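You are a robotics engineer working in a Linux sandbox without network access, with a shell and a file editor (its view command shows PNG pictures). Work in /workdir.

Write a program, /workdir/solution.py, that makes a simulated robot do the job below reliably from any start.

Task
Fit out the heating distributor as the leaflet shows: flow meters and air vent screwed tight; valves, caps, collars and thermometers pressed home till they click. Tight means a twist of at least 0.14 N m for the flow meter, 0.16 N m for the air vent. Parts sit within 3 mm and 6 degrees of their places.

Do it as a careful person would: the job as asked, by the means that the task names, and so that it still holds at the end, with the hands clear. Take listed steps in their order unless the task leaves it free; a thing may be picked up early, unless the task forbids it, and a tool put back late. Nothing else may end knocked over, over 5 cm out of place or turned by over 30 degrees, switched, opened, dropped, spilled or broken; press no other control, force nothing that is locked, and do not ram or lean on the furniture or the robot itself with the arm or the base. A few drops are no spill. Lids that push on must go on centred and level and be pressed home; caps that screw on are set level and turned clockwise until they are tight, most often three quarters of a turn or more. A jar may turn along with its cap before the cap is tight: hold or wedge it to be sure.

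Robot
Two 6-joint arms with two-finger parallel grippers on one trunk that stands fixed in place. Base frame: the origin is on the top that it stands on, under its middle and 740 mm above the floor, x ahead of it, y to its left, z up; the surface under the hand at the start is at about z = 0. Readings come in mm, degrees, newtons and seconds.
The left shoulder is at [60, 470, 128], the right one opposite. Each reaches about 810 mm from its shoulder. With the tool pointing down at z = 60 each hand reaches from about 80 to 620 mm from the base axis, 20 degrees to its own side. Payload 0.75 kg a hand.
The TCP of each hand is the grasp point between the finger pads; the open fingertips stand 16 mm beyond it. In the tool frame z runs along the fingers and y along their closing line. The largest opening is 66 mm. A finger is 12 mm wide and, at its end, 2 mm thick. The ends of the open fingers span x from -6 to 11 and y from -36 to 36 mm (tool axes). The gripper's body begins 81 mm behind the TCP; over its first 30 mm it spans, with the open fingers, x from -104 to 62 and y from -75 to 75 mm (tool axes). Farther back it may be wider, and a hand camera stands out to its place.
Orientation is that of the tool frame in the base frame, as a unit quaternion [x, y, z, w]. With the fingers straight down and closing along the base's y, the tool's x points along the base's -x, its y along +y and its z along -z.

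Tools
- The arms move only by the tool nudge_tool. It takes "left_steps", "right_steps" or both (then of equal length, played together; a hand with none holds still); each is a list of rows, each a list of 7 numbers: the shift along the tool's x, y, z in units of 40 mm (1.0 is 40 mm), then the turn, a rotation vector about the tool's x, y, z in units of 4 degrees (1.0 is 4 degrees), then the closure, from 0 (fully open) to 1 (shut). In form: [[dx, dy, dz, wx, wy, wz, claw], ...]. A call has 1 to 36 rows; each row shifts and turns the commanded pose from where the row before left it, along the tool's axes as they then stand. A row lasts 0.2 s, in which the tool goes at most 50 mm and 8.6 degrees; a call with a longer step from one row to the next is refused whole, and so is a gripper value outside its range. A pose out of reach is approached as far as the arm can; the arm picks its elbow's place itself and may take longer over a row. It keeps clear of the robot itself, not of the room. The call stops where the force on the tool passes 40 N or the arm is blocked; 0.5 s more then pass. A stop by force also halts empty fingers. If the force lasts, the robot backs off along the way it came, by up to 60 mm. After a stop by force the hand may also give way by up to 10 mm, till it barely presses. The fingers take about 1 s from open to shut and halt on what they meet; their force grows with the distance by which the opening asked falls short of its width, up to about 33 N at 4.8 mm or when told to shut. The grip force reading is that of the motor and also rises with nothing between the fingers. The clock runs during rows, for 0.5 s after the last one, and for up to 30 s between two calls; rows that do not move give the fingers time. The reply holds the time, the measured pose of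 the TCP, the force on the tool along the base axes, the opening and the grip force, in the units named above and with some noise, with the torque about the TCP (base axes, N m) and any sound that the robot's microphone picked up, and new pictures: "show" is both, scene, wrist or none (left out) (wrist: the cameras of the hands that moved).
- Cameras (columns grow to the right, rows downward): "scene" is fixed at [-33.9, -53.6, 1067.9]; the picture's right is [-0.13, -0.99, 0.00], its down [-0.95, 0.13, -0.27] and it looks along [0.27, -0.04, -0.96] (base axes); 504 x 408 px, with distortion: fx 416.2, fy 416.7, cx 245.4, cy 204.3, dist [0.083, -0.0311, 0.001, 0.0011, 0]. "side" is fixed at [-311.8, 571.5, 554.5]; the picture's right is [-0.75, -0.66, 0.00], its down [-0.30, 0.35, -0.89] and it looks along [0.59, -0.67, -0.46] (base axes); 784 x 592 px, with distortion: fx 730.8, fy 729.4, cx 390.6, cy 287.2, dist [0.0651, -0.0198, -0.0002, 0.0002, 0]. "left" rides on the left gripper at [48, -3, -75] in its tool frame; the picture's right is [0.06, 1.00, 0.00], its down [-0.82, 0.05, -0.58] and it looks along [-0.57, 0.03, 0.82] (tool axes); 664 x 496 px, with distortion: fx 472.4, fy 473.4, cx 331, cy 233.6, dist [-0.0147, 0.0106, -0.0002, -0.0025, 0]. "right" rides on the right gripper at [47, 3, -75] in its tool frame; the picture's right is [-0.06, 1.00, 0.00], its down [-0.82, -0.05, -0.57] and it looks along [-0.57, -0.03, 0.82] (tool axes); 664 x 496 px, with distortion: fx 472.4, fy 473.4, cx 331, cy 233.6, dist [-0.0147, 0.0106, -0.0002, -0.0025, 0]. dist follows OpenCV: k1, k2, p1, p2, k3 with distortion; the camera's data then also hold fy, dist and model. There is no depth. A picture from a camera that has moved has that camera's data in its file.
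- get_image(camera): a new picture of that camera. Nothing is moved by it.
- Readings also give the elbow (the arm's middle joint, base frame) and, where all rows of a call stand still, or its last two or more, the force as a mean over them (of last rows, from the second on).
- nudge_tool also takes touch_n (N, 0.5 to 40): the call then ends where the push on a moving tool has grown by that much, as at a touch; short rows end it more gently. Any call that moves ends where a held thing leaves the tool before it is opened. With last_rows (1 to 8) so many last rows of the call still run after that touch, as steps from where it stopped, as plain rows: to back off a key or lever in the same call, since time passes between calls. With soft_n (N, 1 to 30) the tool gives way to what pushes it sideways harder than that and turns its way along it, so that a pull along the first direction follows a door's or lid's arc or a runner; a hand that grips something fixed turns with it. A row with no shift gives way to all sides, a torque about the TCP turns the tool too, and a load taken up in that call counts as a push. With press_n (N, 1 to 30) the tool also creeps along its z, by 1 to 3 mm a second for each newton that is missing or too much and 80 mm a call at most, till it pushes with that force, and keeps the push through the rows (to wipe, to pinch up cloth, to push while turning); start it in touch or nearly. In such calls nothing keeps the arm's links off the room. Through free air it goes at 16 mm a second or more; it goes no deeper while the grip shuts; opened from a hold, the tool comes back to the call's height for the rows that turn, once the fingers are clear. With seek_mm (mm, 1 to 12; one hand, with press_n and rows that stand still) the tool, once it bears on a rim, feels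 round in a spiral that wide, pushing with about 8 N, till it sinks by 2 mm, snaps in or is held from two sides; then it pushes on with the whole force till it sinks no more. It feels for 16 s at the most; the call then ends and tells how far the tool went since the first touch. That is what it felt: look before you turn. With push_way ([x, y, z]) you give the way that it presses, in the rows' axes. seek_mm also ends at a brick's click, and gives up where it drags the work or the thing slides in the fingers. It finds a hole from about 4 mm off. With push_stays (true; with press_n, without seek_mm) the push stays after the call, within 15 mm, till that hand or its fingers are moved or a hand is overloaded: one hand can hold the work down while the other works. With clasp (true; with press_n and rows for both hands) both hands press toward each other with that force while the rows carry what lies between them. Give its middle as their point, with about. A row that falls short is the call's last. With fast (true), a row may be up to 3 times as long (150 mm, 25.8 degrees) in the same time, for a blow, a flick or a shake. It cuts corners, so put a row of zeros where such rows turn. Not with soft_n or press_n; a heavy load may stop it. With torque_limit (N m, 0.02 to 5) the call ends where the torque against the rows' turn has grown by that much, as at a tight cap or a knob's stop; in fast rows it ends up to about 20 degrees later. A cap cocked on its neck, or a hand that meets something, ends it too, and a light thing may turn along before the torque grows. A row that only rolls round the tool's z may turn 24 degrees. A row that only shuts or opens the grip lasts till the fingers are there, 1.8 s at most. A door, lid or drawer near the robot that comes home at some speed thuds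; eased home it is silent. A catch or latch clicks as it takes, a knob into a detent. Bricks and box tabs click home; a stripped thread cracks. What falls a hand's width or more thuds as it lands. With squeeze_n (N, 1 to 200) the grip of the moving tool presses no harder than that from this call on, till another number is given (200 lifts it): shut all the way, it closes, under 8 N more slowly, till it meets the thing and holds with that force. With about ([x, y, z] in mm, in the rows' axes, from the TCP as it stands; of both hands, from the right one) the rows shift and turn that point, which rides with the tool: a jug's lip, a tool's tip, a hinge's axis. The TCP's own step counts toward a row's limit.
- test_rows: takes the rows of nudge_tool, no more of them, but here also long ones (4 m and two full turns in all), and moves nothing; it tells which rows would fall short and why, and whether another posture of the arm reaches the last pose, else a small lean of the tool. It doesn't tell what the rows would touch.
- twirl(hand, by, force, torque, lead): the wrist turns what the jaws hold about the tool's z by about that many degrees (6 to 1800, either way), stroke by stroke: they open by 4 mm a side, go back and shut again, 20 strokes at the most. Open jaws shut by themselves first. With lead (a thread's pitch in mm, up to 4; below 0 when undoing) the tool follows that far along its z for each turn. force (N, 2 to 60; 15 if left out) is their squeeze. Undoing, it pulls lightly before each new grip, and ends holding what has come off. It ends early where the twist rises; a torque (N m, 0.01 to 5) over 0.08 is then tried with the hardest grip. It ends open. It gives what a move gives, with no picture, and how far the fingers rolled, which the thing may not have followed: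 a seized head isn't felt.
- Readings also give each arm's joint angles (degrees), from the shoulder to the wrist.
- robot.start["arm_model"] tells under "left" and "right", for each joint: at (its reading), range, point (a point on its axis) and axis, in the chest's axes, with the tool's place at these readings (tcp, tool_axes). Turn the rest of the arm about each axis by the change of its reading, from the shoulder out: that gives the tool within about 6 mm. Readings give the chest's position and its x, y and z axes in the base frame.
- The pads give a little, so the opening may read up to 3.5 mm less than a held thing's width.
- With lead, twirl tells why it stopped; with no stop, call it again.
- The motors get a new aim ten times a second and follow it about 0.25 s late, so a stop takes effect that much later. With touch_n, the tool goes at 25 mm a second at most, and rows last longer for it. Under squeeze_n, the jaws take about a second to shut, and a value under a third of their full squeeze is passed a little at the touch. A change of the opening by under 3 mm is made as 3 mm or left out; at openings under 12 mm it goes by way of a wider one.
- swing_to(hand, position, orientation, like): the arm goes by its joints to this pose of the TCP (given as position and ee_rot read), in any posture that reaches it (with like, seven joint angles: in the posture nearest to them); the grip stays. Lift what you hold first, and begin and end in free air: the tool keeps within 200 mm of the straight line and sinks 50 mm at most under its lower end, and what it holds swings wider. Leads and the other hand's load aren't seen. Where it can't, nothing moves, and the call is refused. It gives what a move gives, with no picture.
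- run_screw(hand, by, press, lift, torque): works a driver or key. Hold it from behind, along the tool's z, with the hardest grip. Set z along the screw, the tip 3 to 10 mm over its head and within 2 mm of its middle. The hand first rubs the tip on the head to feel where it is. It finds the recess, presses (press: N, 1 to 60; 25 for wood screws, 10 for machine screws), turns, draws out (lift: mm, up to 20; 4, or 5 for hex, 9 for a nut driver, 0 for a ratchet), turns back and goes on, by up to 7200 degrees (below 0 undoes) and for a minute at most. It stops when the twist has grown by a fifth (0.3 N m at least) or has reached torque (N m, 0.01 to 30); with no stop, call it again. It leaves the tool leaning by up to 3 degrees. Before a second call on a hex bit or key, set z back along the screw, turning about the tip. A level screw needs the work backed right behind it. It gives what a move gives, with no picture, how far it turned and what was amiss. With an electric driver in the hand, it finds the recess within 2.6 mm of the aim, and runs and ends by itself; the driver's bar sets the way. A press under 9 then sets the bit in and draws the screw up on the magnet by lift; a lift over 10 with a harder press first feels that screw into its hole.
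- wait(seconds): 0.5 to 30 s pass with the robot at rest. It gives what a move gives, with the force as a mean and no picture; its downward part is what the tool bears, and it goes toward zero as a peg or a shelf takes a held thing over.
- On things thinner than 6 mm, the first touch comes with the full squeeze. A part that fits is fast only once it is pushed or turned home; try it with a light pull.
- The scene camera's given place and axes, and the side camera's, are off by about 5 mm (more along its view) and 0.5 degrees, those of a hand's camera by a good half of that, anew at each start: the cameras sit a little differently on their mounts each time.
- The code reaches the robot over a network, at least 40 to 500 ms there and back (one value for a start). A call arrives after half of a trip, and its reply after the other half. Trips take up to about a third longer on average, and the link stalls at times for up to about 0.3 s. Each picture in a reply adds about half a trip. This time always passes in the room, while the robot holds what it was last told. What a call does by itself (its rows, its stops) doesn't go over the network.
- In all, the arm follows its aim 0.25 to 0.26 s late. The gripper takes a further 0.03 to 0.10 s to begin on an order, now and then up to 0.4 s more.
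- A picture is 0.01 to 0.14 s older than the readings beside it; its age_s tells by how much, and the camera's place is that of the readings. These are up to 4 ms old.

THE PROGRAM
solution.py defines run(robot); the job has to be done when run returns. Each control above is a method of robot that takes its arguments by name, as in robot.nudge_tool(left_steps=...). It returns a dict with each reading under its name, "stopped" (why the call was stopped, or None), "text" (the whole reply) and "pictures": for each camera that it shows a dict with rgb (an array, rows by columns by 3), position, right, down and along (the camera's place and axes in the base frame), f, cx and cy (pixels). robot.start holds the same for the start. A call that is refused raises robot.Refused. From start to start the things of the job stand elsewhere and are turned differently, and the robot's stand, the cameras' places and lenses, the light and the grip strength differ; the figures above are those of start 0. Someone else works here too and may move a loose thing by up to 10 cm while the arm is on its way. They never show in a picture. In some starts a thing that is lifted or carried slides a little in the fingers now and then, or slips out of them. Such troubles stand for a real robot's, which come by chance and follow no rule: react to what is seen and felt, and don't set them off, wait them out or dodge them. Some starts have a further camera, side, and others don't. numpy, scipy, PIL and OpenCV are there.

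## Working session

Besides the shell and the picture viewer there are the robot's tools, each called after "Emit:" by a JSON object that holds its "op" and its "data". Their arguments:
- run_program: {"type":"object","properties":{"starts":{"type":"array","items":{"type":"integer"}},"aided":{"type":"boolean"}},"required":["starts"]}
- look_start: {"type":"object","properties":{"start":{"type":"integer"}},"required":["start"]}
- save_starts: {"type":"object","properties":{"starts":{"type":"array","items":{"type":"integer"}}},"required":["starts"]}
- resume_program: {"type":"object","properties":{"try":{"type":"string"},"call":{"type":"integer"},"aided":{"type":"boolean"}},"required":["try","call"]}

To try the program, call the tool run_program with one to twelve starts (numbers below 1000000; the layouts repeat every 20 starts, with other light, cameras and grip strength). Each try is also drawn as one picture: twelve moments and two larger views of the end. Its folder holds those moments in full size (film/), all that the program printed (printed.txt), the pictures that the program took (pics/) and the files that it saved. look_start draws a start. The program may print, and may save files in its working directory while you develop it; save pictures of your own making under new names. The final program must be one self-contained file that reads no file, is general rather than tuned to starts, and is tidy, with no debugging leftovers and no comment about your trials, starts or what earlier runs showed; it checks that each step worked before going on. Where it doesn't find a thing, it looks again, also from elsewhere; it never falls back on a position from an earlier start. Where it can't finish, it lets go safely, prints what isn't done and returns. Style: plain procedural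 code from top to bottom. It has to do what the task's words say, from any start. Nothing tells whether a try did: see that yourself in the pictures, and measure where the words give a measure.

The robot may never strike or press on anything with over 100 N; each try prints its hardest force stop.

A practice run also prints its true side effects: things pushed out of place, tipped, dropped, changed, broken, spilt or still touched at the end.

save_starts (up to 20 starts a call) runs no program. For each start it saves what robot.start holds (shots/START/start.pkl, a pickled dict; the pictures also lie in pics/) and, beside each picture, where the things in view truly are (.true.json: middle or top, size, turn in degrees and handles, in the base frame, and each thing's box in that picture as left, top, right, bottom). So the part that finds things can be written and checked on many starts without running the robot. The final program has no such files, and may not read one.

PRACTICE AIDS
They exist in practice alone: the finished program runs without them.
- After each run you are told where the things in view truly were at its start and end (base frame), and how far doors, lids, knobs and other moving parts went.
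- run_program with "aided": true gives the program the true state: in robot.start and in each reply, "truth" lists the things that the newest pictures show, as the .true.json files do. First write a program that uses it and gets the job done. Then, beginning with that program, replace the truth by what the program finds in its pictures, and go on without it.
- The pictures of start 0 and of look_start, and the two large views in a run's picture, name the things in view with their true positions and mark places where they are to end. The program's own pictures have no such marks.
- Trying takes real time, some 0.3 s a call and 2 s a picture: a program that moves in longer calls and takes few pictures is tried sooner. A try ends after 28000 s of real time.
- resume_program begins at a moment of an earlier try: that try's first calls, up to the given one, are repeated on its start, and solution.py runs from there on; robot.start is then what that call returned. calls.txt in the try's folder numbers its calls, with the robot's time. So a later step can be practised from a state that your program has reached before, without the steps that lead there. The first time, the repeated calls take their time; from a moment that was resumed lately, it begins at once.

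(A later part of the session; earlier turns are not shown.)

```bash
cd /workdir; cat src/h_survey.py src/i_plan.py src/j_hands.py
```

```text
# ---------------------------------------------------------------- finding the parts

def point_below(view, eye, pixel, height):
    ray = eye[:3, :3] @ np.linalg.solve(view.K, [*pixel, 1])
    return eye[:3, 3] + ray * (height - eye[2, 3]) / min(ray[2], -1e-6)


def paint(mask, view, eye, points, value, border=0):
    """Fill the outline of some points in a mask."""
    if ((points - eye[:3, 3]) @ eye[:3, 2]).min() > 5:
        hull = cv2.convexHull(project(view, eye, points).round().astype(np.int32))
        cv2.fillConvexPoly(mask, hull, value)
        cv2.polylines(mask, [hull], True, value, 2 * border + 1)


def rule_out(mask, view, eye, item):
    border = int(2.5 * view.K[0, 0] / length(item.pose[:3, 3] - eye[:3, 3])) + 1
    for rim in np.split(rim_points(item), len(item.shape.solids)):
        paint(mask, view, eye, rim, 0, border)


def open_ground(world, view, eye):
    """A mask of the pixels that show the table or a tray."""
    mask = np.zeros(view.light.shape, np.uint8)
    for x, y in product(range(30, 500, 70), range(-630, 630, 70)):
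        if x < 450 or abs(y + 35) < 210:
            paint(mask, view, eye, np.array(list(product((x, x + 70), (y, y + 70), (0,)))) + (0, world.middle, 0), 1)
    for side in (-1, 1):
        for y in np.arange(-156, 156, 39):
            corners = product((side * 20, side * 60), (y, y + 39), (-MIDDLE, 10))
            paint(mask, view, eye, apply(world.distributor.pose, list(corners)), 0, 2)
    for finger in np.split(both_sides(FINGER_POINTS[FINGER_POINTS[:, 2] > -40], view.gap), 2):
        paint(mask, view, eye, apply(tool(view.arm, view.q), finger), 0, 4)
    return mask


def share_in_sight(view, eye, item, others):
    return in_sight(view, eye, rim_points(item), others).mean()


def neighbours(world, item):
    return [other for other in world.things if other is not item and length(other.pose[:3, 3] - item.pose[:3, 3]) < 90]


def resting_spread(item):
    """How far a resting thing may be from where it is thought to be."""
    return spread_of((2.5, 2.5, 1.5), 0.7 if abs(item.pose[2, 2]) > 0.99 else (4, 4, 8))


def guesses_at(world, view, eye, pixel, colour):
    """Things that may be what a spot of colour shows, each with how unusual it would be."""
    guesses, floor = [], floor_at(world, point_below(view, eye, pixel, 15))
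    for kind, tilt, height, colours, rarity in (rest for rest in RESTS if colour in rest[3]):
        tinted = kind.solids[kind.solids[:, 5] == colour]
        anchor = (0, 0, np.average(tinted[:, 2:4].mean(1), weights=(tinted[:, 3] - tinted[:, 2]) * tinted[:, 4]))
        tries = []
        for yaw in range(0, 360, 20) if tilt % 180 else (0,):
            at = leaning((0, 0, floor + height), yaw, tilt)
            at[:2, 3] = (point_below(view, eye, pixel, apply(at, anchor)[2]) - apply(at, anchor))[:2]
            tries.append(best_nudge(view, eye, thing(kind, at), [], NUDGES))
        tries.sort(key=lambda each: -each[0])
        other_way = [each for each in tries if each[1][:3, 2] @ tries[0][1][:3, 2] < 0.5]
        guesses += [(score - rarity, rarity, thing(kind, at)) for score, at in tries[:1] + other_way[:1]]
    guesses.sort(key=lambda guess: -guess[0])
    return [(rarity, item) for score, rarity, item in guesses[:5] if score > max(0.3, guesses[0][0] - 0.3)]


def overlap(item, other):
    return length(item.pose[:3, 3] - other.pose[:3, 3]) < 45 and min(
        thing_distance(a, apply(b.pose, [(0, 0, z) for z in b.shape.solids[:, 2:4].mean(1)])).min()
        for a, b in ((item, other), (other, item))) < -1


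def merit(world, view, item, rarity):
    """How well a thing, once fitted, explains its part of a picture; zero if it does not."""
    others = [other for other in neighbours(world, item) if not overlap(item, other)]
    refit(view, item, others, resting_spread(item), 3)
    item.share = share_in_sight(view, camera(view), item, others)
    worth = item.quality + 0.6 * item.colour - rarity - 0.2 * (1 - item.share)
    on_bench = item.pose[0, 3] < (480 if abs(item.pose[1, 3] - world.middle) < 230 else 442)
    too_pale = item.colour < 0.5 and bool(np.isin(item.shape.solids[:, 5], (RED, BLUE)).any())
    return worth * (worth > 0.62 and item.quality > 0.27 and item.share > 0.25 and on_bench and not too_pale)


def survey(world, view):
    """Bring the list of loose things up to date with what a picture shows. A thing that was known stays
    unless its colours are gone, or another explains them clearly better."""
    eye = camera(view)
    mask = open_ground(world, view, eye)
    for item in list(world.things):
        others, item.merit = neighbours(world, item), np.inf
        if share_in_sight(view, eye, item, others) < 0.7:
            rule_out(mask, view, eye, item)
        elif best_nudge(view, eye, item, others, NUDGES / 3)[0] < 0.25:
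            forget(world, item)
        else:
            trial = thing(item.shape, item.pose)
            item.merit = merit(world, view, trial, 0.05 if item.shape.name == "nest" else -0.05)
            item.pose = trial.pose if item.merit else item.pose
    scale = view.K[0, 0] / max(eye[2, 3] - 20, 100)
    for colour in (RED, BLUE, BRASS, BLACK):
        spots = blurred(view.colours[colour] * mask, 3 * scale) * mask
        while spots.max() > 0.45:
            pixel = cv2.minMaxLoc(spots)[3]
            cv2.circle(spots, pixel, int(14 * scale), 0, -1)
            guesses = [(merit(world, view, item, rarity), item) for rarity, item in guesses_at(world, view, eye, pixel, colour)]
            best, item = max(guesses, key=lambda guess: guess[0], default=(0, None))
            if best and item.share < 0.55:
                rule_out(mask, view, eye, item)
            elif best:
                item.merit = best
                rivals = [other for other in world.things if overlap(item, other)]
                winner = max(rivals + [item], key=lambda each: getattr(each, "merit", 0))
                world.things = [other for other in world.things if not any(other is rival for rival in rivals)] + [winner]
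                rule_out(mask, view, eye, winner)
            spots *= mask


def forget(world, item):
    """Take a thing off the list; its nest stays."""
    world.things = [other for other in world.things if other is not item]
    if item.shape.nest:
        world.things.append(thing(item.shape.nest, pose((*item.pose[:2, 3], TRAY_FLOOR + item.shape.nest.half))))


def place_trays(world):
    """Tell where the trays are from the nests that were found."""
    nests = [item.pose[:2, 3] for item in world.things if item.shape.nest or item.shape.name == "nest"]
    for side, tray in world.trays.items():
        drawn = apply(tray, np.c_[TRAY_NESTS[side], np.zeros(len(TRAY_NESTS[side]))])

        def misses(changes):
            changes = np.insert(np.atleast_2d(changes), [2, 2, 2], 0, axis=1)
            gaps = length(displaced(drawn, tray[:3, 3], changes)[:, :, None, :2] - np.reshape(nests, (-1, 2)))
            return np.c_[gaps.min(2, initial=12), changes[:, [0, 1, 5]] / (25, 25, 5)]

        changes = np.array(list(product(range(-100, 101, 5), range(-100, 101, 5), range(-12, 13, 3))), float)
        x, y, yaw = least_squares(lambda change: misses(change)[0], changes[(misses(changes) ** 2).sum(1).argmin()]).x
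        world.trays[side] = moved(tray, (x, y, 0, 0, 0, yaw))


def survey_spot(robot, world, arm, point, distance, turn=0):
    open_to(arm, WIDEST)
    survey(world, view_from(robot, world, arm, point, distance, turn))


def survey_tray(robot, world, arm):
    for x, y in ((30, -60), (30, 60), (-60, 60), (-60, -60)):
        survey_spot(robot, world, arm, apply(world.trays[arm.side], (x, y * np.sign(arm.shoulder[1]), 10)), 290)
    place_trays(world)


def loose(world, kind):
    return [item for item in world.things if item.shape.bare is kind]


def search_for(robot, world, kind):
    """Look over the trays and the rest of the bench, again and from other sides, till such a part shows."""
    arms = sorted(world.arms, key=lambda arm: arm.side != kind.tray)
    spots = [(arms[0], x, y) for x, y in ((330, 255), (330, 375), (200, 110), (400, 110))]
    spots += [(arms[1], x, y) for x, y in ((200, 110), (400, 110), (330, 300))] + [(arms[0], 190, 280), (arms[0], 320, 500)]
    for (distance, turn), (arm, x, y) in product(((300, 0), (220, 60), (220, -60)), spots):
        if loose(world, kind):
            return
        survey_spot(robot, world, arm, np.array([x, world.middle + y * np.sign(arm.shoulder[1]), 10]), distance, turn)
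    if not loose(world, kind):
        raise Failure(f"no {kind.name} is to be found")


# ---------------------------------------------------------------- seats and grasps

PAD = np.array([4.0, 0, 9.0])        # the middle of the finger pads, in the tool frame
TIP = np.array([4.5, 0, 17])         # the middle between the fingertips
TIPS = FINGER_POINTS[FINGER_POINTS[:, 2] > -10]
PADS = TIPS[TIPS[:, 1] < 2]          # their inner faces
STATIONS = {"flow meter": (37, 46, 55), "valve insert": (7,)}       # other heights at which a lying part can be lifted

# The ways in which each part can be put down: its tilt, and the height of its middle.
LAYINGS = {"flow meter": [(99, 12)], "air vent": [(90, 15)], "collar": [(0, 6), (90, 17)],
           "valve insert": [(0, 17), (81, 12)], "cap": [(0, 13.5), (90, 16)],
           "red thermometer": [(56, 12), (90, 18)], "blue thermometer": [(56, 12), (90, 18)]}


def seat(kind, x, y, mouth, rest, home, twist=None, shoulder=None, straddle=3):
    """A part's place on the distributor. Its foot enters at the height mouth, is let go at rest and ends at home.
    It is screwed tight with a twist, or else pressed on its shoulder with the fingertips straddle apart."""
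    return Record(shape=kind, x=x, y=y, mouth=mouth, rest=rest, home=home, twist=twist, shoulder=shoulder,
                  straddle=straddle, foot=None, done=False, turned=0, presses=0, clicks=0)


def leaflet():
    """The seats, step by step as the leaflet numbers them."""
    return [[seat(FLOW_METER, FLOW_BAR, y, 84, 79.5, 74, twist=0.14) for y in CIRCUITS],
            [seat(AIR_VENT, FLOW_BAR, VENT_END, 84, 78.5, 74.5, twist=0.16)],
            [seat(COLLAR, FLOW_BAR, y, 136, 92, 90, shoulder=12, straddle=22) for y in CIRCUITS],
            [seat(VALVE, RETURN_BAR, y, 90, 74, 72, shoulder=28, straddle=10) for y in CIRCUITS],
            [seat(CAP, RETURN_BAR, y, 106, 87, 85.5, shoulder=27) for y in CIRCUITS],
            [seat(RED_THERMOMETER, FLOW_BAR, WELL_END, 94, 79, 74.5, shoulder=33)],
            [seat(BLUE_THERMOMETER, RETURN_BAR, WELL_END, 94, 79, 74.5, shoulder=33)]]


def over(world, place, height):
    return apply(world.distributor.pose, (place.x, place.y, height - MIDDLE))


def seated(world, place, foot, spin=0):
    """The pose of a part over its seat, with its foot at that height."""
    return world.distributor.pose @ pose((place.x, place.y, foot + place.shape.half - MIDDLE), (0, 0, spin))


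def assembly(world, without=None):
    """The distributor's shape with the parts that are in their seats."""
    body = DISTRIBUTOR
    for place in sum(world.steps, []):
        if place.foot is not None and place is not without:
            body = joined(body, place.shape, (place.x, place.y, place.foot + place.shape.half - MIDDLE))
    return body


def note_foot(world, place, foot):
    place.foot = foot
    world.distributor.shape = assembly(world)


def grasp(kind, lean, station=None):
    """The hand in a part's frame, leaning by that much from the part's axis; on its grip, or at a station along it."""
    hand = hand_pose((0, 0, 0), 0, lean) @ pose(-PAD)
    if abs(lean) > 70:
        return raised(hand, kind.grip.mean() if station is None else station - kind.half)
    return raised(hand, kind.grip[0] + 1 - apply(hand, TIPS)[:, 2].min())


def stands(item):
    return abs(item.pose[2, 2]) > 0.97


def gripping(world, item, grip):
    """The hand that takes a resting thing with a grip, and the thing's pose in that hand."""
    middle, axis = item.pose[:3, 3], item.pose[:3, 2]
    frame = leaning(middle, 0, 180 * (axis[2] < 0)) if stands(item) else leaning(middle, bearing(axis), angle_between(axis, UP))
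    frame = frame @ pose(turn=(0, 0, grip.spin))
    hand = frame @ grasp(item.shape.bare, grip.lean, grip.station)
    lowest = apply(hand, both_sides(TIPS, grip.gap))[:, 2].min()
    hand = raised(hand, max(grip.lift, floor_at(world, middle) + 1.3 - lowest))
    return hand, inverse(hand) @ frame


def cheapest(offers, room, enough=4.0):
    """Of offers (cost first), the one that is cheapest once a lack of room is counted in; or None."""
    best = None
    for offer in sorted((offer for offer in offers if np.isfinite(offer[0])), key=lambda offer: offer[0]):
        if best and offer[0] >= best[0]:
            break
        spare = room(*offer[1:])
        cost = offer[0] + 4 * (1 - min(spare, enough) / enough) ** 2
        if spare > 0 and (best is None or cost < best[0]):
            best = (cost, *offer[1:])
    return best


def room_to_grip(world, hand, width, gap, item=None):
    """The room to spare beside the fingers as they come in and as they close; they may come close to the floor."""
    closing = np.vstack([both_sides(PADS, opening) for opening in np.arange(width, gap, 2.5)])
    room = distance_to_room(world, apply(hand, closing), [item], -4).min() + world.leeway / 4
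    for back in (0, 12, 30):
        if room > 0:
            room = min(room, clearance(world, along(hand, -back), gap, spared=[item], floor=-4) + back / 10 + world.leeway)
    return room


def plan_taking(world, arm, item, lean, spins=None, station=None, lift=0):
    """How best to take a thing with this lean: (cost, grip) or None."""
    kind, offers = item.shape.bare, []
    width = kind.width if station is None else 2 * kind.solids[kind.solids[:, 2] < station - kind.half][-1, 4]
    for spin in spins or (range(0, 360, 15) if stands(item) else [half + roll for half in (0, 180) for roll in range(-24, 25, 12)]):
        grip = Record(lean=lean, spin=spin, station=station, lift=lift, width=width, gap=width + 14)
        hand, in_hand = gripping(world, item, grip)
        shallow = length((inverse(in_hand) - grasp(kind, lean, station))[:3, 3])
        if hand[2, 2] < -0.55 and shallow < 5:
            cost = strain(arm, hand) + (shallow / 3) ** 2 + (0 if stands(item) else abs((spin + 90) % 180 - 90) / 8)
            cost += sum(5 * np.exp(-(length(difference(hand, failed)) / 30) ** 2) for failed in world.failed_grips)
            offers += [(cost + tight, Record(**{**vars(grip), "gap": width + spare})) for spare, tight in ((14, 0), (7, 1), (4, 3))]
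    return cheapest(offers, lambda grip: room_to_grip(world, gripping(world, item, grip)[0], width, grip.gap, item))


def plan_setting(world, arm, place, in_hand, wanted=None):
    """The turn at which a part, held as in_hand, is best set into its seat: (cost, spin) or None."""
    held = thing(place.shape, in_hand)

    def hand(foot, spin):
        return seated(world, place, foot, spin) @ inverse(in_hand)

    def room(spin):
        spare = clearance(world, hand(place.rest, spin), place.shape.width + 9)
        return spare if spare < 0 else min(spare, clearance(world, hand(place.mouth + 12, spin), place.shape.width, held) - 2)

    return cheapest([(strain(arm, hand(place.mouth + 12, spin)) + 0.1 * strain(arm, hand(place.rest, spin))
                      + (0 if wanted in (None, spin) else 2), spin) for spin in range(0, 360, 10)], room)


def plan_move(world, item, places):
    """How best to bring a loose part to one of some seats in one go, or None."""
    best = None
    for lean, arm in product(sorted(range(-65, 66, 5), key=abs), world.arms):
        slant = (lean / 35) ** 2
        taking = (best is None or slant < best.cost) and plan_taking(world, arm, item, lean)
        for place in places if taking and (best is None or slant + taking[0] < best.cost) else ():
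            setting = plan_setting(world, arm, place, inverse(grasp(place.shape, lean)))
            if setting and item.shape.nest is STEM_NEST:        # a dial keeps facing the robot
                skew = bearing(world.trays[place.shape.tray][:3, 0])
                taking = plan_taking(world, arm, item, lean, [setting[1] + skew]) or taking
            if setting and (best is None or slant + taking[0] + setting[0] < best.cost):
                best = Record(cost=slant + taking[0] + setting[0], item=item, arm=arm, grip=taking[1], place=place,
                              spin=setting[1])
    return best


def plan_pickup(world, item):
    """How best to take a thing only to put it down elsewhere or another way round, or None."""
    ways = [(((abs(lean) - 90) / 35) ** 2, lean, None, 0) for lean in range(-135, 136, 15)]
    ways += [(cost + 2 * (lift > 0), lean, station, lift) for lean, lift in product((90, -90, 105, -105, 75, -75), (0, 4.5))
             for cost, station in [(0, None)] + [(2, station) for station in STATIONS.get(item.shape.name, ())]]
    best = None
    for (cost, lean, station, lift), arm in product(sorted(ways, key=lambda way: way[0]), world.arms):
        taking = (best is None or cost < best.cost) and plan_taking(world, arm, item, lean, None, station, lift)
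        if taking and (best is None or cost + taking[0] < best.cost):
            best = Record(cost=cost + taking[0], item=item, arm=arm, grip=taking[1], place=None)
    return best


def plan_laying(world, arm):
    """The pose on or before a tray at which the held part is best put down, so that it is easy to take again; or None."""
    kind, offers = arm.held.shape, []
    for (tilt, height), turn, spin in product(LAYINGS[kind.name], range(-150, 181, 30), (0, 180)):
        at = leaning((0, 0, 0), turn, tilt) @ pose(turn=(0, 0, spin))
        if (at @ inverse(arm.held.pose))[2, 2] > -0.55:
            continue
        for x, y in product([-170, *range(-90, 91, 15)], range(-105, 106, 15)):
            middle = apply(world.trays[arm.side], (x, y, height))
            middle[2] += floor_at(world, middle)
            at = leaning(middle, bearing(arm.shoulder - middle) + turn, tilt)
            again = at @ pose(turn=(0, 0, 180)) @ grasp(kind, 0 if tilt == 0 else -45 if abs(turn) < 70 else -90)
            at = at @ pose(turn=(0, 0, spin))
            hand = at @ inverse(arm.held.pose)
            cost = strain(arm, hand) + min(strain(arm, again), 5) + (tilt > 0) * (1 + min((turn / 60) ** 2, 3) + 6 * (abs(turn) > 70)) + 2 * (x < -90)
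            offers.append((cost + 0.3 * RANDOM.random(), at, hand, again))

    def room(at, *hands):
        spare = distance_to_room(world, rim_points(thing(kind, at), 5), floor=-20).min() - 4
        for hand in hands:
            spare = spare if spare < 0 else min(spare, room_to_grip(world, hand, kind.width, kind.width + 14))
        return spare

    best = cheapest(offers, room, 8)


# ---------------------------------------------------------------- taking and setting

HOVER = 25          # how far over its seat's mouth a part is held for the last look


def carried(arm):
    """The held part as it stands in the room."""
    return thing(arm.held.shape, tool(arm) @ arm.held.pose)


def sight_held(view):
    """Measure how the part lies in the fingers: square to the pads, or else askew. False if it does not show."""
    arm = view.arm
    square, askew = carried(arm), carried(arm)
    part = square if refit(view, square, [], spread_of((4, 0.4, 4), (1, 8, 1), tool(arm)), 14) else None
    if square.quality < 0.45 and refit(view, askew, [], spread_of((5, 1, 5), (9, 12, 9), tool(arm)), 24):
        part = askew if askew.quality > square.quality + 0.1 else part
    if part:
        arm.held.pose = inverse(tool(arm)) @ part.pose
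    return bool(part)


def track_distributor(world, view, others):
    """Follow the distributor, which may have slid on the bench. False if too little of it shows."""
    if len(visible_edges(view, camera(view), world.distributor, others)[0]) < 70:
        return False
    for slack in (1, 3):
        model = thing(world.distributor.shape, world.distributor.pose)
        refit(view, model, others, spread_of((2.5 * slack, 2.5 * slack, 0.2), (0.03, 0.03, 0.8 * slack)), 3)
        if model.quality > 0.35:
            world.distributor.pose = pose((*model.pose[:2, 3], MIDDLE), (0, 0, bearing(model.pose[:3, 0])))
            return True
    return False


def view_seat(robot, world, arm, place, turn):
    """A clear picture of a seat and of the distributor round it."""
    view = view_from(robot, world, arm, over(world, place, MIDDLE), 190, turn)
    if not track_distributor(world, view, [carried(arm)] if arm.held else []):
        raise Setback("the distributor is not where it was")
    return view


def holds(arm):
    """Whether the fingers are shut on the part, and on nothing besides it."""
    return arm.held is not None and arm.claw == 1 and arm.held.width - 5 < arm.gap < arm.held.width + arm.held.play


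def take(robot, world, plan):
    """Look at a loose part from close by, close the fingers on it and lift it."""
    arm, item, grip, kind = plan.arm, plan.item, plan.grip, plan.item.shape.bare
    open_to(arm, WIDEST)
    planned = gripping(world, item, grip)[0]
    world.failed_grips.append(planned)
    view = arrive(robot, world, arm, along(planned, -55), planned)
    there = refit(view, item, neighbours(world, item), resting_spread(item), 10)
    hand, in_hand = gripping(world, item, grip)
    if not there or length(difference(planned, hand)[3:]) > 25:
        raise Setback(f"the {kind.name} is not where it was")
    if room_to_grip(world, hand, grip.width, grip.gap, item) < -1.5:
        raise Setback(f"no room for the fingers beside the {kind.name}")
    open_to(arm, grip.gap)
    glide(robot, arm, along(hand, -20))
    glide(robot, arm, hand, 5)
    arm.held = thing(kind, inverse(tool(arm)) @ hand @ in_hand)
    arm.held.pose[1, 3], arm.held.width, arm.held.play, arm.held.by_grip = 0, grip.width, 0.3, grip.station is None
    forget(world, item)
    set_gap(robot, arm, 0, squeeze_n=200 if arm.held.by_grip else 12)
    if holds(arm):
        arm.held.play = kind.width + 3 - grip.width       # once lifted, it may shift in the fingers
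        glide(robot, arm, raised(tool(arm), 32))
    if not holds(arm):
        raise Setback(f"the fingers did not get the {kind.name}")
    world.failed_grips, world.leeway = [], 0


def let_go(robot, world, arm):
    """Open the fingers a little, without strain in the arm, and draw them back."""
    relax(robot, arm)
    set_gap(robot, arm, arm.held.shape.width + 9, squeeze_n=200)
    arm.held = None
    hand = tool(arm)
    glide(robot, arm, raised(along(hand, -15), 20), 6)


def lay_down(robot, world, arm):
    """Put the held part on a free spot of the tray."""
    at = plan_laying(world, arm)
    if at is None:
        raise Setback("no room to put the part down")
    hand = at @ inverse(arm.held.pose)
    spare = 0.5 if sight_held(arrive(robot, world, arm, raised(hand, 40), hand)) else 4
    hand = at @ inverse(arm.held.pose)
    fingertips = apply(hand, both_sides(TIPS, arm.gap))[:, 2].min()
    glide(robot, arm, raised(hand, max(spare, floor_at(world, at[:3, 3]) + 1 - fingertips)), 5, free=False)
    world.things.append(thing(arm.held.shape, at))
    world.lay_downs += 1
    let_go(robot, world, arm)


def foot_of(world, arm, place):
    """Where the held part's foot is: sideways from its seat's axis, and its height."""
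    part = inverse(world.distributor.pose) @ carried(arm).pose
    return apply(part, (0, 0, -place.shape.half)) - (place.x, place.y, -MIDDLE)


def line_up(robot, world, arm, place, spin):
    """Hold the part over its seat and measure both, till they agree with the plan. The answer is the spin,
    or None if the part cannot be set as it is held."""
    tracked = False
    for _ in range(5):
        setting = plan_setting(world, arm, place, arm.held.pose, spin)
        if setting is None:
            break
        spin = setting[1]
        planned = seated(world, place, place.mouth + HOVER, spin) @ inverse(arm.held.pose)
        view = arrive(robot, world, arm, planned, raised(planned, -HOVER))
        if not sight_held(view):
            break
        tracked = track_distributor(world, view, [carried(arm)]) or tracked
        change = difference(planned, seated(world, place, place.mouth + HOVER, spin) @ inverse(arm.held.pose))
        if not tracked:
            tracked = bool(view_seat(robot, world, arm, place, 0))
        elif length(change[:3]) < 5 and length(change[3:]) < 4:
            return spin
    return None


def swaying(arm, path, radius):
    """A path with a widening spiral laid over it. The shoulder is left out, so that it keeps its push."""
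    links = np.array(frames(arm, path[0]))
    rates = np.cross(links[np.arange(6), :3, AXES.argmax(1)], links[-1, :3, 3] - links[:, :3, 3])
    rates[1] = 0
    turns = rates @ np.linalg.inv(rates.T @ rates + 900 * np.eye(3))
    radii = np.r_[np.linspace(0.3, 1, len(path) - 2), 0, 0] * radius
    return [q + r * turns @ (np.cos(row), np.sin(row), 0) for row, (q, r) in enumerate(zip(path, radii))]


def lower(robot, world, arm, place, spin):
    """Lower the part into its seat by stages, so that it bears only lightly on what stops it.
    At the mouth, and wherever it sticks, the hand works it in with small circles."""
    def line(start, end, pace):
        start, end = (seated(world, place, foot, spin) @ inverse(arm.held.pose) for foot in (start, end))
        return straight_line(arm, start, end, pace)

    unhindered(follow(robot, arm, line(place.mouth + HOVER - 4, place.mouth + 4, 4)))
    foot, radius = foot_of(world, arm, place)[2], 2
    while foot > place.rest + 1.5 and radius < 5.5:
        goal = max(min(foot, place.mouth + 2) - 7, place.rest - 3)
        path = swaying(arm, line(foot, goal, (foot - goal) / 22), radius) if radius else line(foot, goal, 1.5)
        unhindered(follow(robot, arm, path, free=False))
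        before, foot = foot, foot_of(world, arm, place)[2]
        radius = 0 if foot < min(goal + 2.5, before - 2) else max(radius + 1, 2)


def is_down(robot, world, arm, place):
    """Whether the held part stands well inside its seat. A picture tells if it has slid or turned in the fingers."""
    view = look(robot, arm)
    part = carried(arm)
    if refit(view, part, [world.distributor], spread_of((2.5, 0.4, 2.5), (1, 4, 1), tool(arm)), 8) and part.quality > 0.4:
        arm.held.pose = inverse(tool(arm)) @ part.pose
    tilt = angle_between(carried(arm).pose[:3, 2], UP)
    return tilt < 5 and foot_of(world, arm, place)[2] < place.rest + max(2.5, 0.4 * (place.mouth - place.rest))


def clicks(world):
    return sum(arm.clicks for arm in world.arms)


def set_in(robot, world, arm, place, spin):
    """Put the held part into its seat and let it go."""
    place.turned, place.clicks = 0, clicks(world)
    for _ in range(4):
        spin = line_up(robot, world, arm, place, spin)
        if spin is None:
            break
        lower(robot, world, arm, place, spin)
        if is_down(robot, world, arm, place) or clicks(world) > place.clicks:
            note_foot(world, place, place.rest)
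            world.lay_downs = 0
            let_go(robot, world, arm)
            return
        relax(robot, arm)
        glide(robot, arm, raised(tool(arm), place.mouth + 12 - foot_of(world, arm, place)[2]), 5)
    lay_down(robot, world, arm)
    raise Setback(f"the {place.shape.name} did not go into its seat")
```

```bash
cd /workdir; cat src/k_fasten.py src/m_job.py h2.py; cat t12.py
```

```text
# ---------------------------------------------------------------- screwing and pressing

STROKE_PACE = 15        # degrees a row
THREAD = 1080           # degrees from a part's first thread to its last
TIGHT_MARGIN = 0.17     # N m beyond the twist that is asked for: the wrist's own friction shows in the reading
ROCKING = np.radians([0, 0, 0, 0.6, 0.5, 3])


def sight_seated(world, view, place):
    """Whether a picture shows a part standing in its seat; and the part, if it shows there or close by."""
    part = thing(place.shape, seated(world, place, place.foot))
    clear = refit(view, part, [thing(assembly(world, without=place), world.distributor.pose)], spread_of((1, 1, 2), 2))
    off = difference(seated(world, place, place.foot), part.pose)
    there = part.quality + 0.3 * part.colour > 0.45 and length(off[:2]) < 3 and length(off[3:5]) < 7 and off[2] > -5
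    if there and off[2] > 2 and not place.twist:
        note_foot(world, place, place.foot + off[2])
    return there, part if clear else None


def check_seat(robot, world, arm, place):
    """Make sure, from several sides if need be, that a part stands in its seat."""
    for turn in (0, 60, -60):
        there, part = sight_seated(world, view_seat(robot, world, arm, place, turn), place)
        if there:
            return
    note_foot(world, place, None)
    if part:
        world.things.append(part)
    raise Setback(f"the {place.shape.name} is not in its seat")


def come_down(robot, world, arm, place, hand, gap):
    """Look at a seated part from above, then lower the fingers to just over the pose that hand() gives.
    The shoulder does nearly all of it, so that no other joint has to turn round against its friction."""
    def arrive_above():
        return arrive(robot, world, arm, tool(arm, dipped(arm, readings_for(arm, hand()), -45)), hand())

    open_to(arm, WIDEST)
    view = arrive_above()
    if not (track_distributor(world, view, []) and sight_seated(world, view, place)[0]):
        check_seat(robot, world, arm, place)
        track_distributor(world, arrive_above(), [])
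    q = readings_for(arm, hand())
    open_to(arm, gap)
    unhindered(follow(robot, arm, joint_line(arm, arm.q, dipped(arm, q, -25), 6)))
    unhindered(follow(robot, arm, joint_line(arm, arm.q, dipped(arm, q, -6), 6)))


def tip_height(arm):
    return apply(tool(arm), TIP)[2]


def grip_height(place):
    """The height at which the fingertips hold a part's grip from its first turn to its last."""
    return place.home + place.shape.half + place.shape.grip[0] + 5.5


def keep_height(robot, arm, height):
    """Bring the fingertips near a height, from above."""
    if tip_height(arm) < height - 2.5:
        dip(robot, arm, tip_height(arm) - height - 4, 3)
    if tip_height(arm) > height + 1.5:
        dip(robot, arm, tip_height(arm) - height, 3)


def screwing_hand(world, arm, place, roll):
    """The upright hand round a part's grip, with its last joint at that angle."""
    q = readings_for(arm, hand_pose(over(world, place, grip_height(place) + TIP[2]), 0))
    return tool(arm, np.r_[q[:5], np.radians(roll)])


def free_rolls(world, arm, place, gap):
    """The longest sweep of the last joint in which the open fingers stay clear of the neighbours."""
    best, first = (0, 0), None
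    for roll in range(-150, 151, 10):
        if clearance(world, raised(screwing_hand(world, arm, place, roll), -1), gap) > 1:
            first = roll if first is None else first
            best = max(best, (first, roll), key=lambda sweep: sweep[1] - sweep[0])
        else:
            first = None
    return best


def roll_by(robot, arm, angle, pace, **options):
    rows = int(np.ceil(abs(angle) / pace))
    arm.aim = arm.aim + np.eye(6)[5] * np.radians(angle)
    return send(robot, arm, [(0, 0, 0, 0, 0, angle / rows)] * rows + [(0,) * 6], **options)


def is_tight(robot, arm, place):
    """Turn on slowly and tell whether the twist rises to what is needed."""
    for _ in range(7):
        unhindered(roll_by(robot, arm, 2.5, 1.3))
        if arm.twist > place.twist + TIGHT_MARGIN:
            return True
    return False


def stroke(robot, arm, place, last):
    """Grip a part and turn it till the last joint is near that angle. True if it came tight."""
    set_gap(robot, arm, 0, squeeze_n=200)
    if abs(arm.gap + 1.4 - place.shape.width) > 1.5:
        raise Setback(f"the fingers did not get the {place.shape.name}")
    before = np.degrees(arm.q[5])
    stopped = roll_by(robot, arm, last - 18 - before, STROKE_PACE, torque_limit=0.15)["stopped"]
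    tight = bool(stopped) and is_tight(robot, arm, place)
    place.turned += np.degrees(arm.q[5]) - before
    return tight


def screw(robot, world, place):
    """Turn a part clockwise, stroke by stroke, till it is tight."""
    gap = place.shape.width + 8
    arm = min(world.arms, key=lambda arm: length(over(world, place, 100) - arm.shoulder))
    first, last = free_rolls(world, arm, place, gap)
    if last - first < 50:
        raise Setback("no room to turn the part")
    come_down(robot, world, arm, place, lambda: screwing_hand(world, arm, place, first), gap)
    for _ in range(int(2 * THREAD / (last - first - 18))):
        keep_height(robot, arm, grip_height(place))
        tight = stroke(robot, arm, place, last)
        note_foot(world, place, np.interp(place.turned, (0, THREAD), (place.rest, place.home)))
        set_gap(robot, arm, gap)
        if tight:
            break
        unhindered(roll_by(robot, arm, first - np.degrees(arm.q[5]), 23))
    dip(robot, arm, -55, 9)
    if not tight or place.turned < 0.7 * THREAD:
        raise Setback(f"the {place.shape.name} did not screw home")
    place.done = True
    note_foot(world, place, place.home)


def fingertip(tilt):
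    """The point between the fingertips that is lowest when the hand is tilted that way, in the tool frame."""
    return TIP + (5.75 * np.sign(tilt), 0, 0)


def pressing_hand(world, place, foot, yaw, tilt):
    """The hand with its fingertips on the shoulder of a part whose foot is at that height."""
    return hand_pose(over(world, place, foot + place.shoulder), yaw, tilt) @ pose(-fingertip(tilt))


def push(robot, arm, q, tip, force):
    """Command the joints so far beyond the readings q that the tip, held up there, presses straight down.
    The wrist rocks a little meanwhile, which frees a part that is cocked in its bore."""
    links = np.array(frames(arm, q))
    torques = force * leverage(links, apply(links[-1], tip))
    arm.sense = np.sign(torques) * (0, 1, 1, 0, 0, 0)
    aim = q + lead(arm, q) + COMPLIANCE * torques
    shares = ((0.4, 0), (0.8, 1), (1, 1), (1, -1), (1, -1), (1, 0))
    return steer(robot, arm, [arm.aim + share * (aim - arm.aim) + rock * ROCKING for share, rock in shares])


def plan_pressing(world, place):
    """The arm, and the turn and tilt of its hand, for pressing a part. The hand leans only in the arm's own
    plane, where the wrist is stiff."""
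    def room(arm, yaw, tilt):
        return clearance(world, pressing_hand(world, place, place.foot + 1, yaw, tilt), place.straddle) + 2.5

    offers = []
    for arm in world.arms:
        outward = bearing(over(world, place, 0) - arm.shoulder)
        ways = [(outward + turn, 0) for turn in range(0, 360, 15)]
        ways += [way for lean in (10, 17) for way in ((outward, lean), (outward + 180, -lean))]
        offers += [(strain(arm, pressing_hand(world, place, place.foot, *way)) + (way[1] / 30) ** 2
                    + (0.3 + place.presses) * RANDOM.random(), arm, *way) for way in ways]
    best = cheapest(offers, room, 3)
    if best is None:
        raise Setback("no room to press the part")
    return best[1:]


def press(robot, world, place):
    """Push a part down with the fingertips, harder and harder, till it clicks."""
    def left_to_go():
        return apply(tool(arm), fingertip(tilt))[2] - place.home - place.shoulder

    arm, yaw, tilt = plan_pressing(world, place)
    come_down(robot, world, arm, place, lambda: pressing_hand(world, place, place.foot, yaw, tilt), place.straddle)
    q = dipped(arm, arm.q, left_to_go())
    for force in range(5, 40, 4):
        stopped = push(robot, arm, q, fingertip(tilt), force)["stopped"]
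        if stopped or clicks(world) > place.clicks or left_to_go() < -5:
            break
    missed = left_to_go() < -5
    relax(robot, arm)
    dip(robot, arm, -50, 9)
    place.presses += 1
    place.done = clicks(world) > place.clicks
    if place.done:
        note_foot(world, place, place.home)
    elif missed or place.presses % 4 == 0:
        check_seat(robot, world, arm, place)
        raise Setback(f"the {place.shape.name} did not click")


# ---------------------------------------------------------------- the job

def choose(world, places):
    """What to take for one of these empty seats. Parts that lie come first, while there is most room on the
    distributor, and those that were missed twice come last. One that cannot go there at once is turned round,
    and a thing that is in its way is moved."""
    def rank(item):
        return sum(length(hand[:3, 3] - item.pose[:3, 3]) < 40 for hand in world.failed_grips) // 2, stands(item)

    def best(plans):
        return min(filter(None, plans), key=lambda plan: plan.cost + (0 if plan.place else 6 + 4 * world.lay_downs), default=None)

    items = loose(world, places[0].shape)
    for turn in sorted(set(map(rank, items))):
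        group = [item for item in items if rank(item) == turn]
        plan = best(plan_move(world, item, places) for item in group)
        if plan is None or (plan.cost > 6 and not stands(plan.item)):
            plan = best([plan] + [plan_pickup(world, item) for item in group])
        if plan:
            return plan
    return best(plan_pickup(world, other) for item in items for other in neighbours(world, item)
                if other.shape.name != "nest" and not other.shape.nest and thing_distance(other, rim_points(item)).min() < 20)


def find_plan(robot, world, places):
    """Choose what to take, look at it and at what is round it, and choose again with that in mind."""
    looked = []
    for _ in range(5):
        search_for(robot, world, places[0].shape)
        for world.leeway in (0, 2, 4):
            plan = choose(world, places)
            if plan:
                break
        else:
            break
        point = plan.item.pose[:3, 3]
        if any(length(point - spot) < 40 for spot in looked):
            return plan
        looked.append(point)
        survey_spot(robot, world, plan.arm, point, 200)
    raise Setback(f"no way to take the {places[0].shape.name}")


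def advance(robot, world, step):
    """Do the next thing that a step of the leaflet needs."""
    unfastened = [place for place in step if place.foot is not None and not place.done]
    empty = [place for place in step if place.foot is None]
    holding = [arm for arm in world.arms if arm.held]
    if holding:
        arm = holding[0]
        settings = [(plan_setting(world, arm, place, arm.held.pose), place) for place in empty
                    if place.shape is arm.held.shape and arm.held.by_grip]
        settings = [(*setting, place) for setting, place in settings if setting]
        if settings:
            _, spin, place = min(settings, key=lambda setting: setting[0])
            set_in(robot, world, arm, place, spin)
        else:
            lay_down(robot, world, arm)
    elif unfastened:
        (screw if unfastened[0].twist else press)(robot, world, unfastened[0])
    else:
        plan = find_plan(robot, world, empty)
        take(robot, world, plan)
        if plan.place:
            set_in(robot, world, plan.arm, plan.place, plan.spin)
        else:
            lay_down(robot, world, plan.arm)


def back_off(robot, world):
    """Bring a hand that is down among the things straight up, empty unless it has a proper hold."""
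    for arm in world.arms:
        if not arm.parked:
            relax(robot, arm)
            if not holds(arm):
                arm.held = None
                set_gap(robot, arm, min(arm.gap + 9, WIDEST) if arm.claw == 1 else arm.gap)
            rise = min(70, 190 - tool(arm)[2, 3])
            if rise > 0:
                follow(robot, arm, straight_line(arm, tool(arm), raised(tool(arm), rise), 6))


def take_stock(robot, world, kind):
    """After a setback, see where the distributor and the loose parts now are."""
    back_off(robot, world)
    arm = min(world.arms, key=lambda arm: (arm.held is not None, arm.side != kind.tray))
    open_to(arm, WIDEST)
    view, found = find_distributor(robot, world, arm)
    world.distributor.pose = pose((*found.pose[:2, 3], MIDDLE), (0, 0, bearing(found.pose[:3, 0])))
    survey(world, view)
    if arm.side == kind.tray:
        survey_tray(robot, world, arm)


def get_ready(robot, world):
    for attempt in range(3):
        try:
            for arm in world.arms:
                park(robot, world, arm)
            calibrate_arms(robot, world)
            world.middle = world.distributor.pose[1, 3]
            world.trays = {arm.side: pose((332, world.middle + 315 * np.sign(arm.shoulder[1]), 0)) for arm in world.arms}
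            for arm in world.arms[::-1]:
                survey_tray(robot, world, arm)
            return
        except (Setback, robot.Refused) as trouble:
            print("Setback:", trouble)
            back_off(robot, world)
    raise Failure("the arms could not be calibrated")


def fit_part(robot, world, step):
    """Work at a step of the leaflet till one more of its parts is home."""
    home = sum(place.done for place in step)
    in_doubt, setbacks = False, 0
    for _ in range(30):
        try:
            if in_doubt:
                take_stock(robot, world, step[0].shape)
                in_doubt = False
            advance(robot, world, step)
        except (Setback, robot.Refused) as trouble:
            print("Setback:", trouble)
            in_doubt, setbacks = True, setbacks + 1
        if sum(place.done for place in step) > home:
            return
        if setbacks > 9:
            break
    raise Failure(f"the {step[0].shape.name} could not be fitted")


def withdraw(robot, world):
    """Put down what is still held and take the hands away."""
    back_off(robot, world)
    for arm in world.arms:
        try:
            if arm.held:
                lay_down(robot, world, arm)
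            park(robot, world, arm)
        except (Setback, robot.Refused) as trouble:
            print("Setback:", trouble)


def make_world(robot):
    return Record(arms=[make_arm(robot, side) for side in ("left", "right")], sightings=[], things=[], trays={}, middle=0,
                  distributor=thing(DISTRIBUTOR, pose((305, 0, MIDDLE))), steps=leaflet(), failed_grips=[], leeway=0, lay_downs=0)


def run(robot):
    world = make_world(robot)
    try:
        get_ready(robot, world)
        for step in world.steps:
            for _ in step:
                fit_part(robot, world, step)
    except Failure as failure:
        print("Stopped:", failure)
    withdraw(robot, world)
    left = [place.shape.name for place in sum(world.steps, []) if not place.done]
    print("Not done: " + ", ".join(left) if left else "The distributor is fitted out.")


# ---- dev harness
import pickle, time, os, traceback, copy
np.set_printoptions(suppress=True, linewidth=220, precision=1, formatter={'float': lambda x: f'{x:.1f}'})
SHOTS, CALLS, MARKS, STATE = [], [], {}, Record(tag='', world=None, truth=[], base=0, log=[], now=0, arms=[])
_print = print


def note(*words):
    STATE.log.append(f'[{STATE.base + len(CALLS)} {STATE.now:.0f}s] ' + ' '.join(map(str, words)))


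def print(*words):
    note('!!', *words)
    _print(f'[{STATE.base + len(CALLS)}]', *[str(w)[:150] for w in words])


class Logged:
    def __init__(self, robot):
        self.robot, self.start, self.Refused = robot, robot.start, robot.Refused

    def __getattr__(self, name):
        method = getattr(self.robot, name)

        def call(**args):
            t = time.time()
            reply = method(**args)
            CALLS.append(dict(name=name, args=args, wall=time.time() - t, tag=STATE.tag, at=t, aims=[a.aim.copy() for a in STATE.world.arms],
                              reply={k: v for k, v in reply.items() if k not in ('pictures', 'text')}))
            STATE.now = reply.get('time_s', STATE.now)
            if reply.get('truth'):
                STATE.truth = reply['truth']
            if reply.get('stopped') or reply.get('heard'):
                note('   *', reply.get('heard'), (reply.get('stopped') or '')[:130])
            return reply
        return call


_make_view = make_view


def make_view(arm, pic):
    SHOTS.append(dict(side=arm.side, q=arm.q, gap=arm.gap, pic={**pic, 'rgb': None}, tag=STATE.tag, call=STATE.base + len(CALLS),
                      world=pickle.dumps(Record(**{**vars(STATE.world), 'sightings': []})), truth=STATE.truth))
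    return _make_view(arm, pic)


def relink(world):
    kinds = [r[0] for r in RESTS] + [r[0].bare for r in RESTS] + [METER_NEST, VENT_NEST, VALVE_NEST, STEM_NEST]
    def same(s):
        return min((k for k in kinds if k.name == s.name and (k.nest is None) == (s.nest is None)), key=lambda k: abs(k.half - s.half) + abs(k.solids[0, 4] - s.solids[0, 4]))
    for t in world.things + [a.held for a in world.arms if a.held]:
        t.shape = same(t.shape)
    fresh = leaflet()
    for new, old in zip(sum(fresh, []), sum(world.steps, [])):
        vars(new).update({k: v for k, v in vars(old).items() if k in ('foot', 'done', 'turned', 'clicks', 'presses')})
    world.steps = fresh
    vars(world).setdefault('failed_grips', []); vars(world).setdefault('leeway', 0); vars(world).setdefault('lay_downs', 0)
    world.distributor.shape = assembly(world)
    return world


def ax(T):
    return np.r_[T[:3, 3], bearing(T[:3, 2]), angle_between(T[:3, 2], UP)]


def true_near(T):
    near = [t for t in STATE.truth if 'centre' in t and t['name'] != 'heating distributor']
    t = min(near, key=lambda t: length(np.array(t['centre']) - T[:3, 3])) if near else None
    return t and f"true {t['name'][:7]} {t['centre']} {t['tilt']}" or ''


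def traced(name, report, before=None):
    plain = globals()[name]
    def call(*args, **kw):
        if before:
            before(*args, **kw)
        try:
            out = plain(*args, **kw)
        except Exception as e:
            note(' ', name, 'raised', repr(e)[:100])
            raise
        text = report(out, *args, **kw)
        if text is not None:
            note(' ', name, text)
        return out
    globals()[name] = call


def mark(robot, world, step):
    STATE.tag = f'{step[0].shape.name}'
    MARKS[STATE.base + len(CALLS)] = pickle.dumps(world)
    note('## mark', STATE.base + len(CALLS), STATE.tag)


def listing(world):
    return '\n      '.join(f'{t.shape.name:17s}{"n" if t.shape.nest else " "} {ax(t.pose)} q{getattr(t, "quality", 0):.2f} c{getattr(t, "colour", 0):.2f}' for t in sorted(world.things, key=lambda t: (t.pose[1, 3] > 0, t.shape.name)))


traced('advance', lambda *a: None, mark)
traced('sight_fingers', lambda f, v: f'{v.arm.side} q {f.quality:.2f}')
traced('sight_distributor', lambda f, w, v, g, s: f'{difference(w.distributor.pose, f.pose)} q {f.quality:.2f}')
traced('calibrate', lambda m, w: f'misfit {m:.2f}')
traced('calibrate_arms', lambda m, r, w: f'{difference(pose(), w.distributor.pose)}\n   {w.arms[0].errors}\n   {w.arms[1].errors}')
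traced('survey_tray', lambda m, r, w, arm, *a: f'{arm.side} {difference(pose(), w.trays[arm.side])[[0, 1, 5]]}' + '\n      ' + listing(Record(things=[t for t in w.things if (t.pose[1, 3] > w.middle) == (arm.side == 'left')])))
traced('refit', lambda ok, v, it, o, sp, tries=6: None if tries == 3 and it.shape.name != 'distributor' else f'{it.shape.name} {ax(it.pose) if it.shape.name != "distributor" else difference(pose(), it.pose)[[0, 1, 5]]} q {it.quality:.2f} c {it.colour:.2f} {true_near(it.pose) if it.shape.name != "distributor" else ""}')
traced('sight_held', lambda ok, v, *a: f'{ok} {ax(v.arm.held.pose)}')
traced('choose', lambda p, w, places: p and f'{p.item.shape.name} {ax(p.item.pose)} cost {p.cost:.1f} {p.arm.side} {vars(p.grip)} -> {p.place and (p.place.y, p.spin)}' or 'None')
traced('take', lambda f, r, w, plan: f'gap {plan.arm.gap} held {ax(plan.arm.held.pose)}')
traced('plan_laying', lambda at, *a: 'None' if at is None else ax(at))
traced('is_down', lambda ok, r, w, arm, place: f'{place.shape.name} {ok} foot {foot_of(w, arm, place)} rest {place.rest} q {np.degrees(arm.q).round()} {true_near(tool(arm) @ arm.held.pose)}')
traced('foot_of', lambda f, w, arm, place, q=None: None if q is not None else f'{f} F {CALLS[-1]["reply"][arm.side + "_contact_force"]}')
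traced('sight_seated', lambda o, w, v, place: f'{o[0]} foot {place.foot:.1f}')
traced('track_distributor', lambda ok, w, v, o: None if ok else 'False')
traced('swaying', lambda p, arm, path, r: f'{r}')
traced('free_rolls', lambda s, w, arm, *a: f'{arm.side} {s}')
traced('roll_by', lambda r, rb, arm, angle, *a, **k: None if angle < 0 else f'{angle:.0f} -> q {np.degrees(arm.q).round()} at {tool(arm)[:3, 3]} twist {arm.twist:.2f} gap {arm.gap}')
traced('relax', lambda r, rb, arm: None, lambda rb, arm: note('  relax from', along(tool(arm), 17)[:3, 3], 'F', CALLS and CALLS[-1]['reply'][arm.side + '_contact_force']))

_make_world, _get_ready, _run = make_world, get_ready, run


def make_world(robot):
    if robot.start['time_s'] == 0:
        STATE.world = _make_world(robot)
    else:
        folder, STATE.base = open('/workdir/resume.txt').read().split()
        STATE.base = int(STATE.base)
        STATE.world = relink(pickle.loads(pickle.load(open(f'/workdir/runs/{folder}/marks.pkl', 'rb'))[STATE.base]))
    return STATE.world


def get_ready(robot, world):
    if not STATE.base:
        _get_ready(robot, world)


def run(robot):
    robot, began = Logged(robot), time.time()
    try:
        globals().get('experiment', _run)(robot)
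    except Exception:
        note(traceback.format_exc())
        traceback.print_exc()
    _print(f'calls {len(CALLS)} sim {STATE.now:.0f} wall {time.time() - began:.0f} cpu {time.process_time():.0f}')
    open('trace.txt', 'w').write('\n'.join(STATE.log) + '\n')
    pickle.dump((robot.start, SHOTS), open('log.pkl', 'wb'))
    pickle.dump(CALLS, open('calls.pkl', 'wb'))
    pickle.dump(MARKS, open('marks.pkl', 'wb'))


traced('push', lambda r, rb, arm, q, tip, force, *a: f'{force} -> tip {apply(tool(arm), tip)} tilt {angle_between(-tool(arm)[:3, 2], UP):.1f} F {r[arm.side + "_contact_force"]}')
traced('come_down', lambda q, rb, w, arm, place, *a: f'{arm.side} q {np.degrees(arm.q).round()}')
# offline planner test on the 20 layouts
from lib import *
NAMES={'flow meter':FLOW_METER,'air vent':AIR_VENT,'locking collar':COLLAR,'valve insert':VALVE,'valve cap':CAP,'red thermometer':RED_THERMOMETER,'blue thermometer':BLUE_THERMOMETER}
def true_world(i):
    start=pickle.load(open(f'shots/{i}/start.pkl','rb'));w=make_world(Record(start=start));T=truth(i)
    d=next(t for t in T if t['name'].startswith('heating'))
    w.distributor.pose=pose((*d['centre'][:2],MIDDLE),(0,0,d['yaw']+90))
    for side,nm,off in(('left','blue thermometer',(70,0)),('right','red thermometer',(70,78))):
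        t=next((t for t in T if t['name']==nm),None)
        if t is None:
            t=next((t for t in T if t['name']=='air vent'),None) if side=='right' else None;off=(70,-78)
        w.trays[side]=pose((*t['centre'][:2],0),(0,0,t['yaw']+90))@pose((-off[0],-off[1],0)) if t else pose((332,d['centre'][1]+(315 if side=='left' else -315),0))
    w.middle=(w.trays['left'][1,3]+w.trays['right'][1,3])/2
    for t in T:
        if t['name'] in NAMES:
            k=NAMES[t['name']]
            if t['tilt']<10: k=next((r[0] for r in RESTS if r[0].bare is k and r[0].nest),k)
            w.things.append(thing(k,leaning(t['centre'],t['yaw']+180,t['tilt'])))
    for side,n in(('left',VALVE_NEST),('right',METER_NEST)):
        for y in(0,78,-78):
            p=apply(w.trays[side],(0,y,TRAY_FLOOR+n.half))
            if not any(it.shape.nest and length(it.pose[:2,3]-p[:2])<8 for it in w.things): w.things.append(thing(n,pose(p)))
    return w
def shuffle(w,rng):
    for it in w.things:
        if not stands(it):
            p=it.pose[:3,3].copy();tilt=angle_between(it.pose[:3,2],UP)
            for k in range(200):
                it.pose=leaning(p+np.r_[rng.normal(size=2)*k/20,0],rng.uniform(0,360),tilt)
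                pts=np.vstack([rim_points(it),apply(it.pose,[(7.5*np.cos(a),7.5*np.sin(a),z) for a in range(6) for z in np.arange(-it.shape.half,it.shape.half-6,4)])])
                if distance_to_room(w,pts,[it],-20).min()>(-2 if tilt==87 else -.3): break
if __name__=='__main__':
  for i in map(int,sys.argv[1:]):
    w=true_world(i%20);shuffle(w,np.random.default_rng(i));t0=time.time();out=[]
    for step in w.steps:
        while any(p.foot is None for p in step):
            empty=[p for p in step if p.foot is None];items=loose(w,step[0].shape)
            if not items: out.append('missing '+step[0].shape.name);break
            plan=choose(w,empty)
            if plan is None: out.append(f'STUCK {step[0].shape.name} {[axis(it.pose).round() for it in items]}');break
            g=plan.grip;kind=plan.item.shape.bare;in_hand=gripping(w,plan.item,g)[1]
            forget(w,plan.item)
            if plan.place:
                note_foot(w,plan.place,plan.place.home)
                if not stands(plan.item) or plan.cost>4: out.append(f'{kind.name[:5]}{"" if stands(plan.item) else "/L"} {plan.cost:.1f} {plan.arm.side[0]} {g.lean}')
            else:
                plan.arm.held=thing(kind,in_hand);at=plan_laying(w,plan.arm);plan.arm.held=None
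                out.append(f'RELAY {kind.name[:5]} {plan.cost:.1f} {g.lean} st {g.station} lift {g.lift} gap {g.gap-g.width:.0f} {"NOWHERE" if at is None else ""}')
                if at is None: break
                w.things.append(thing(kind,at))
                if sum('RELAY' in o for o in out)>6: break
    print(i,round(time.time()-t0),' | '.join(out),flush=True)
```

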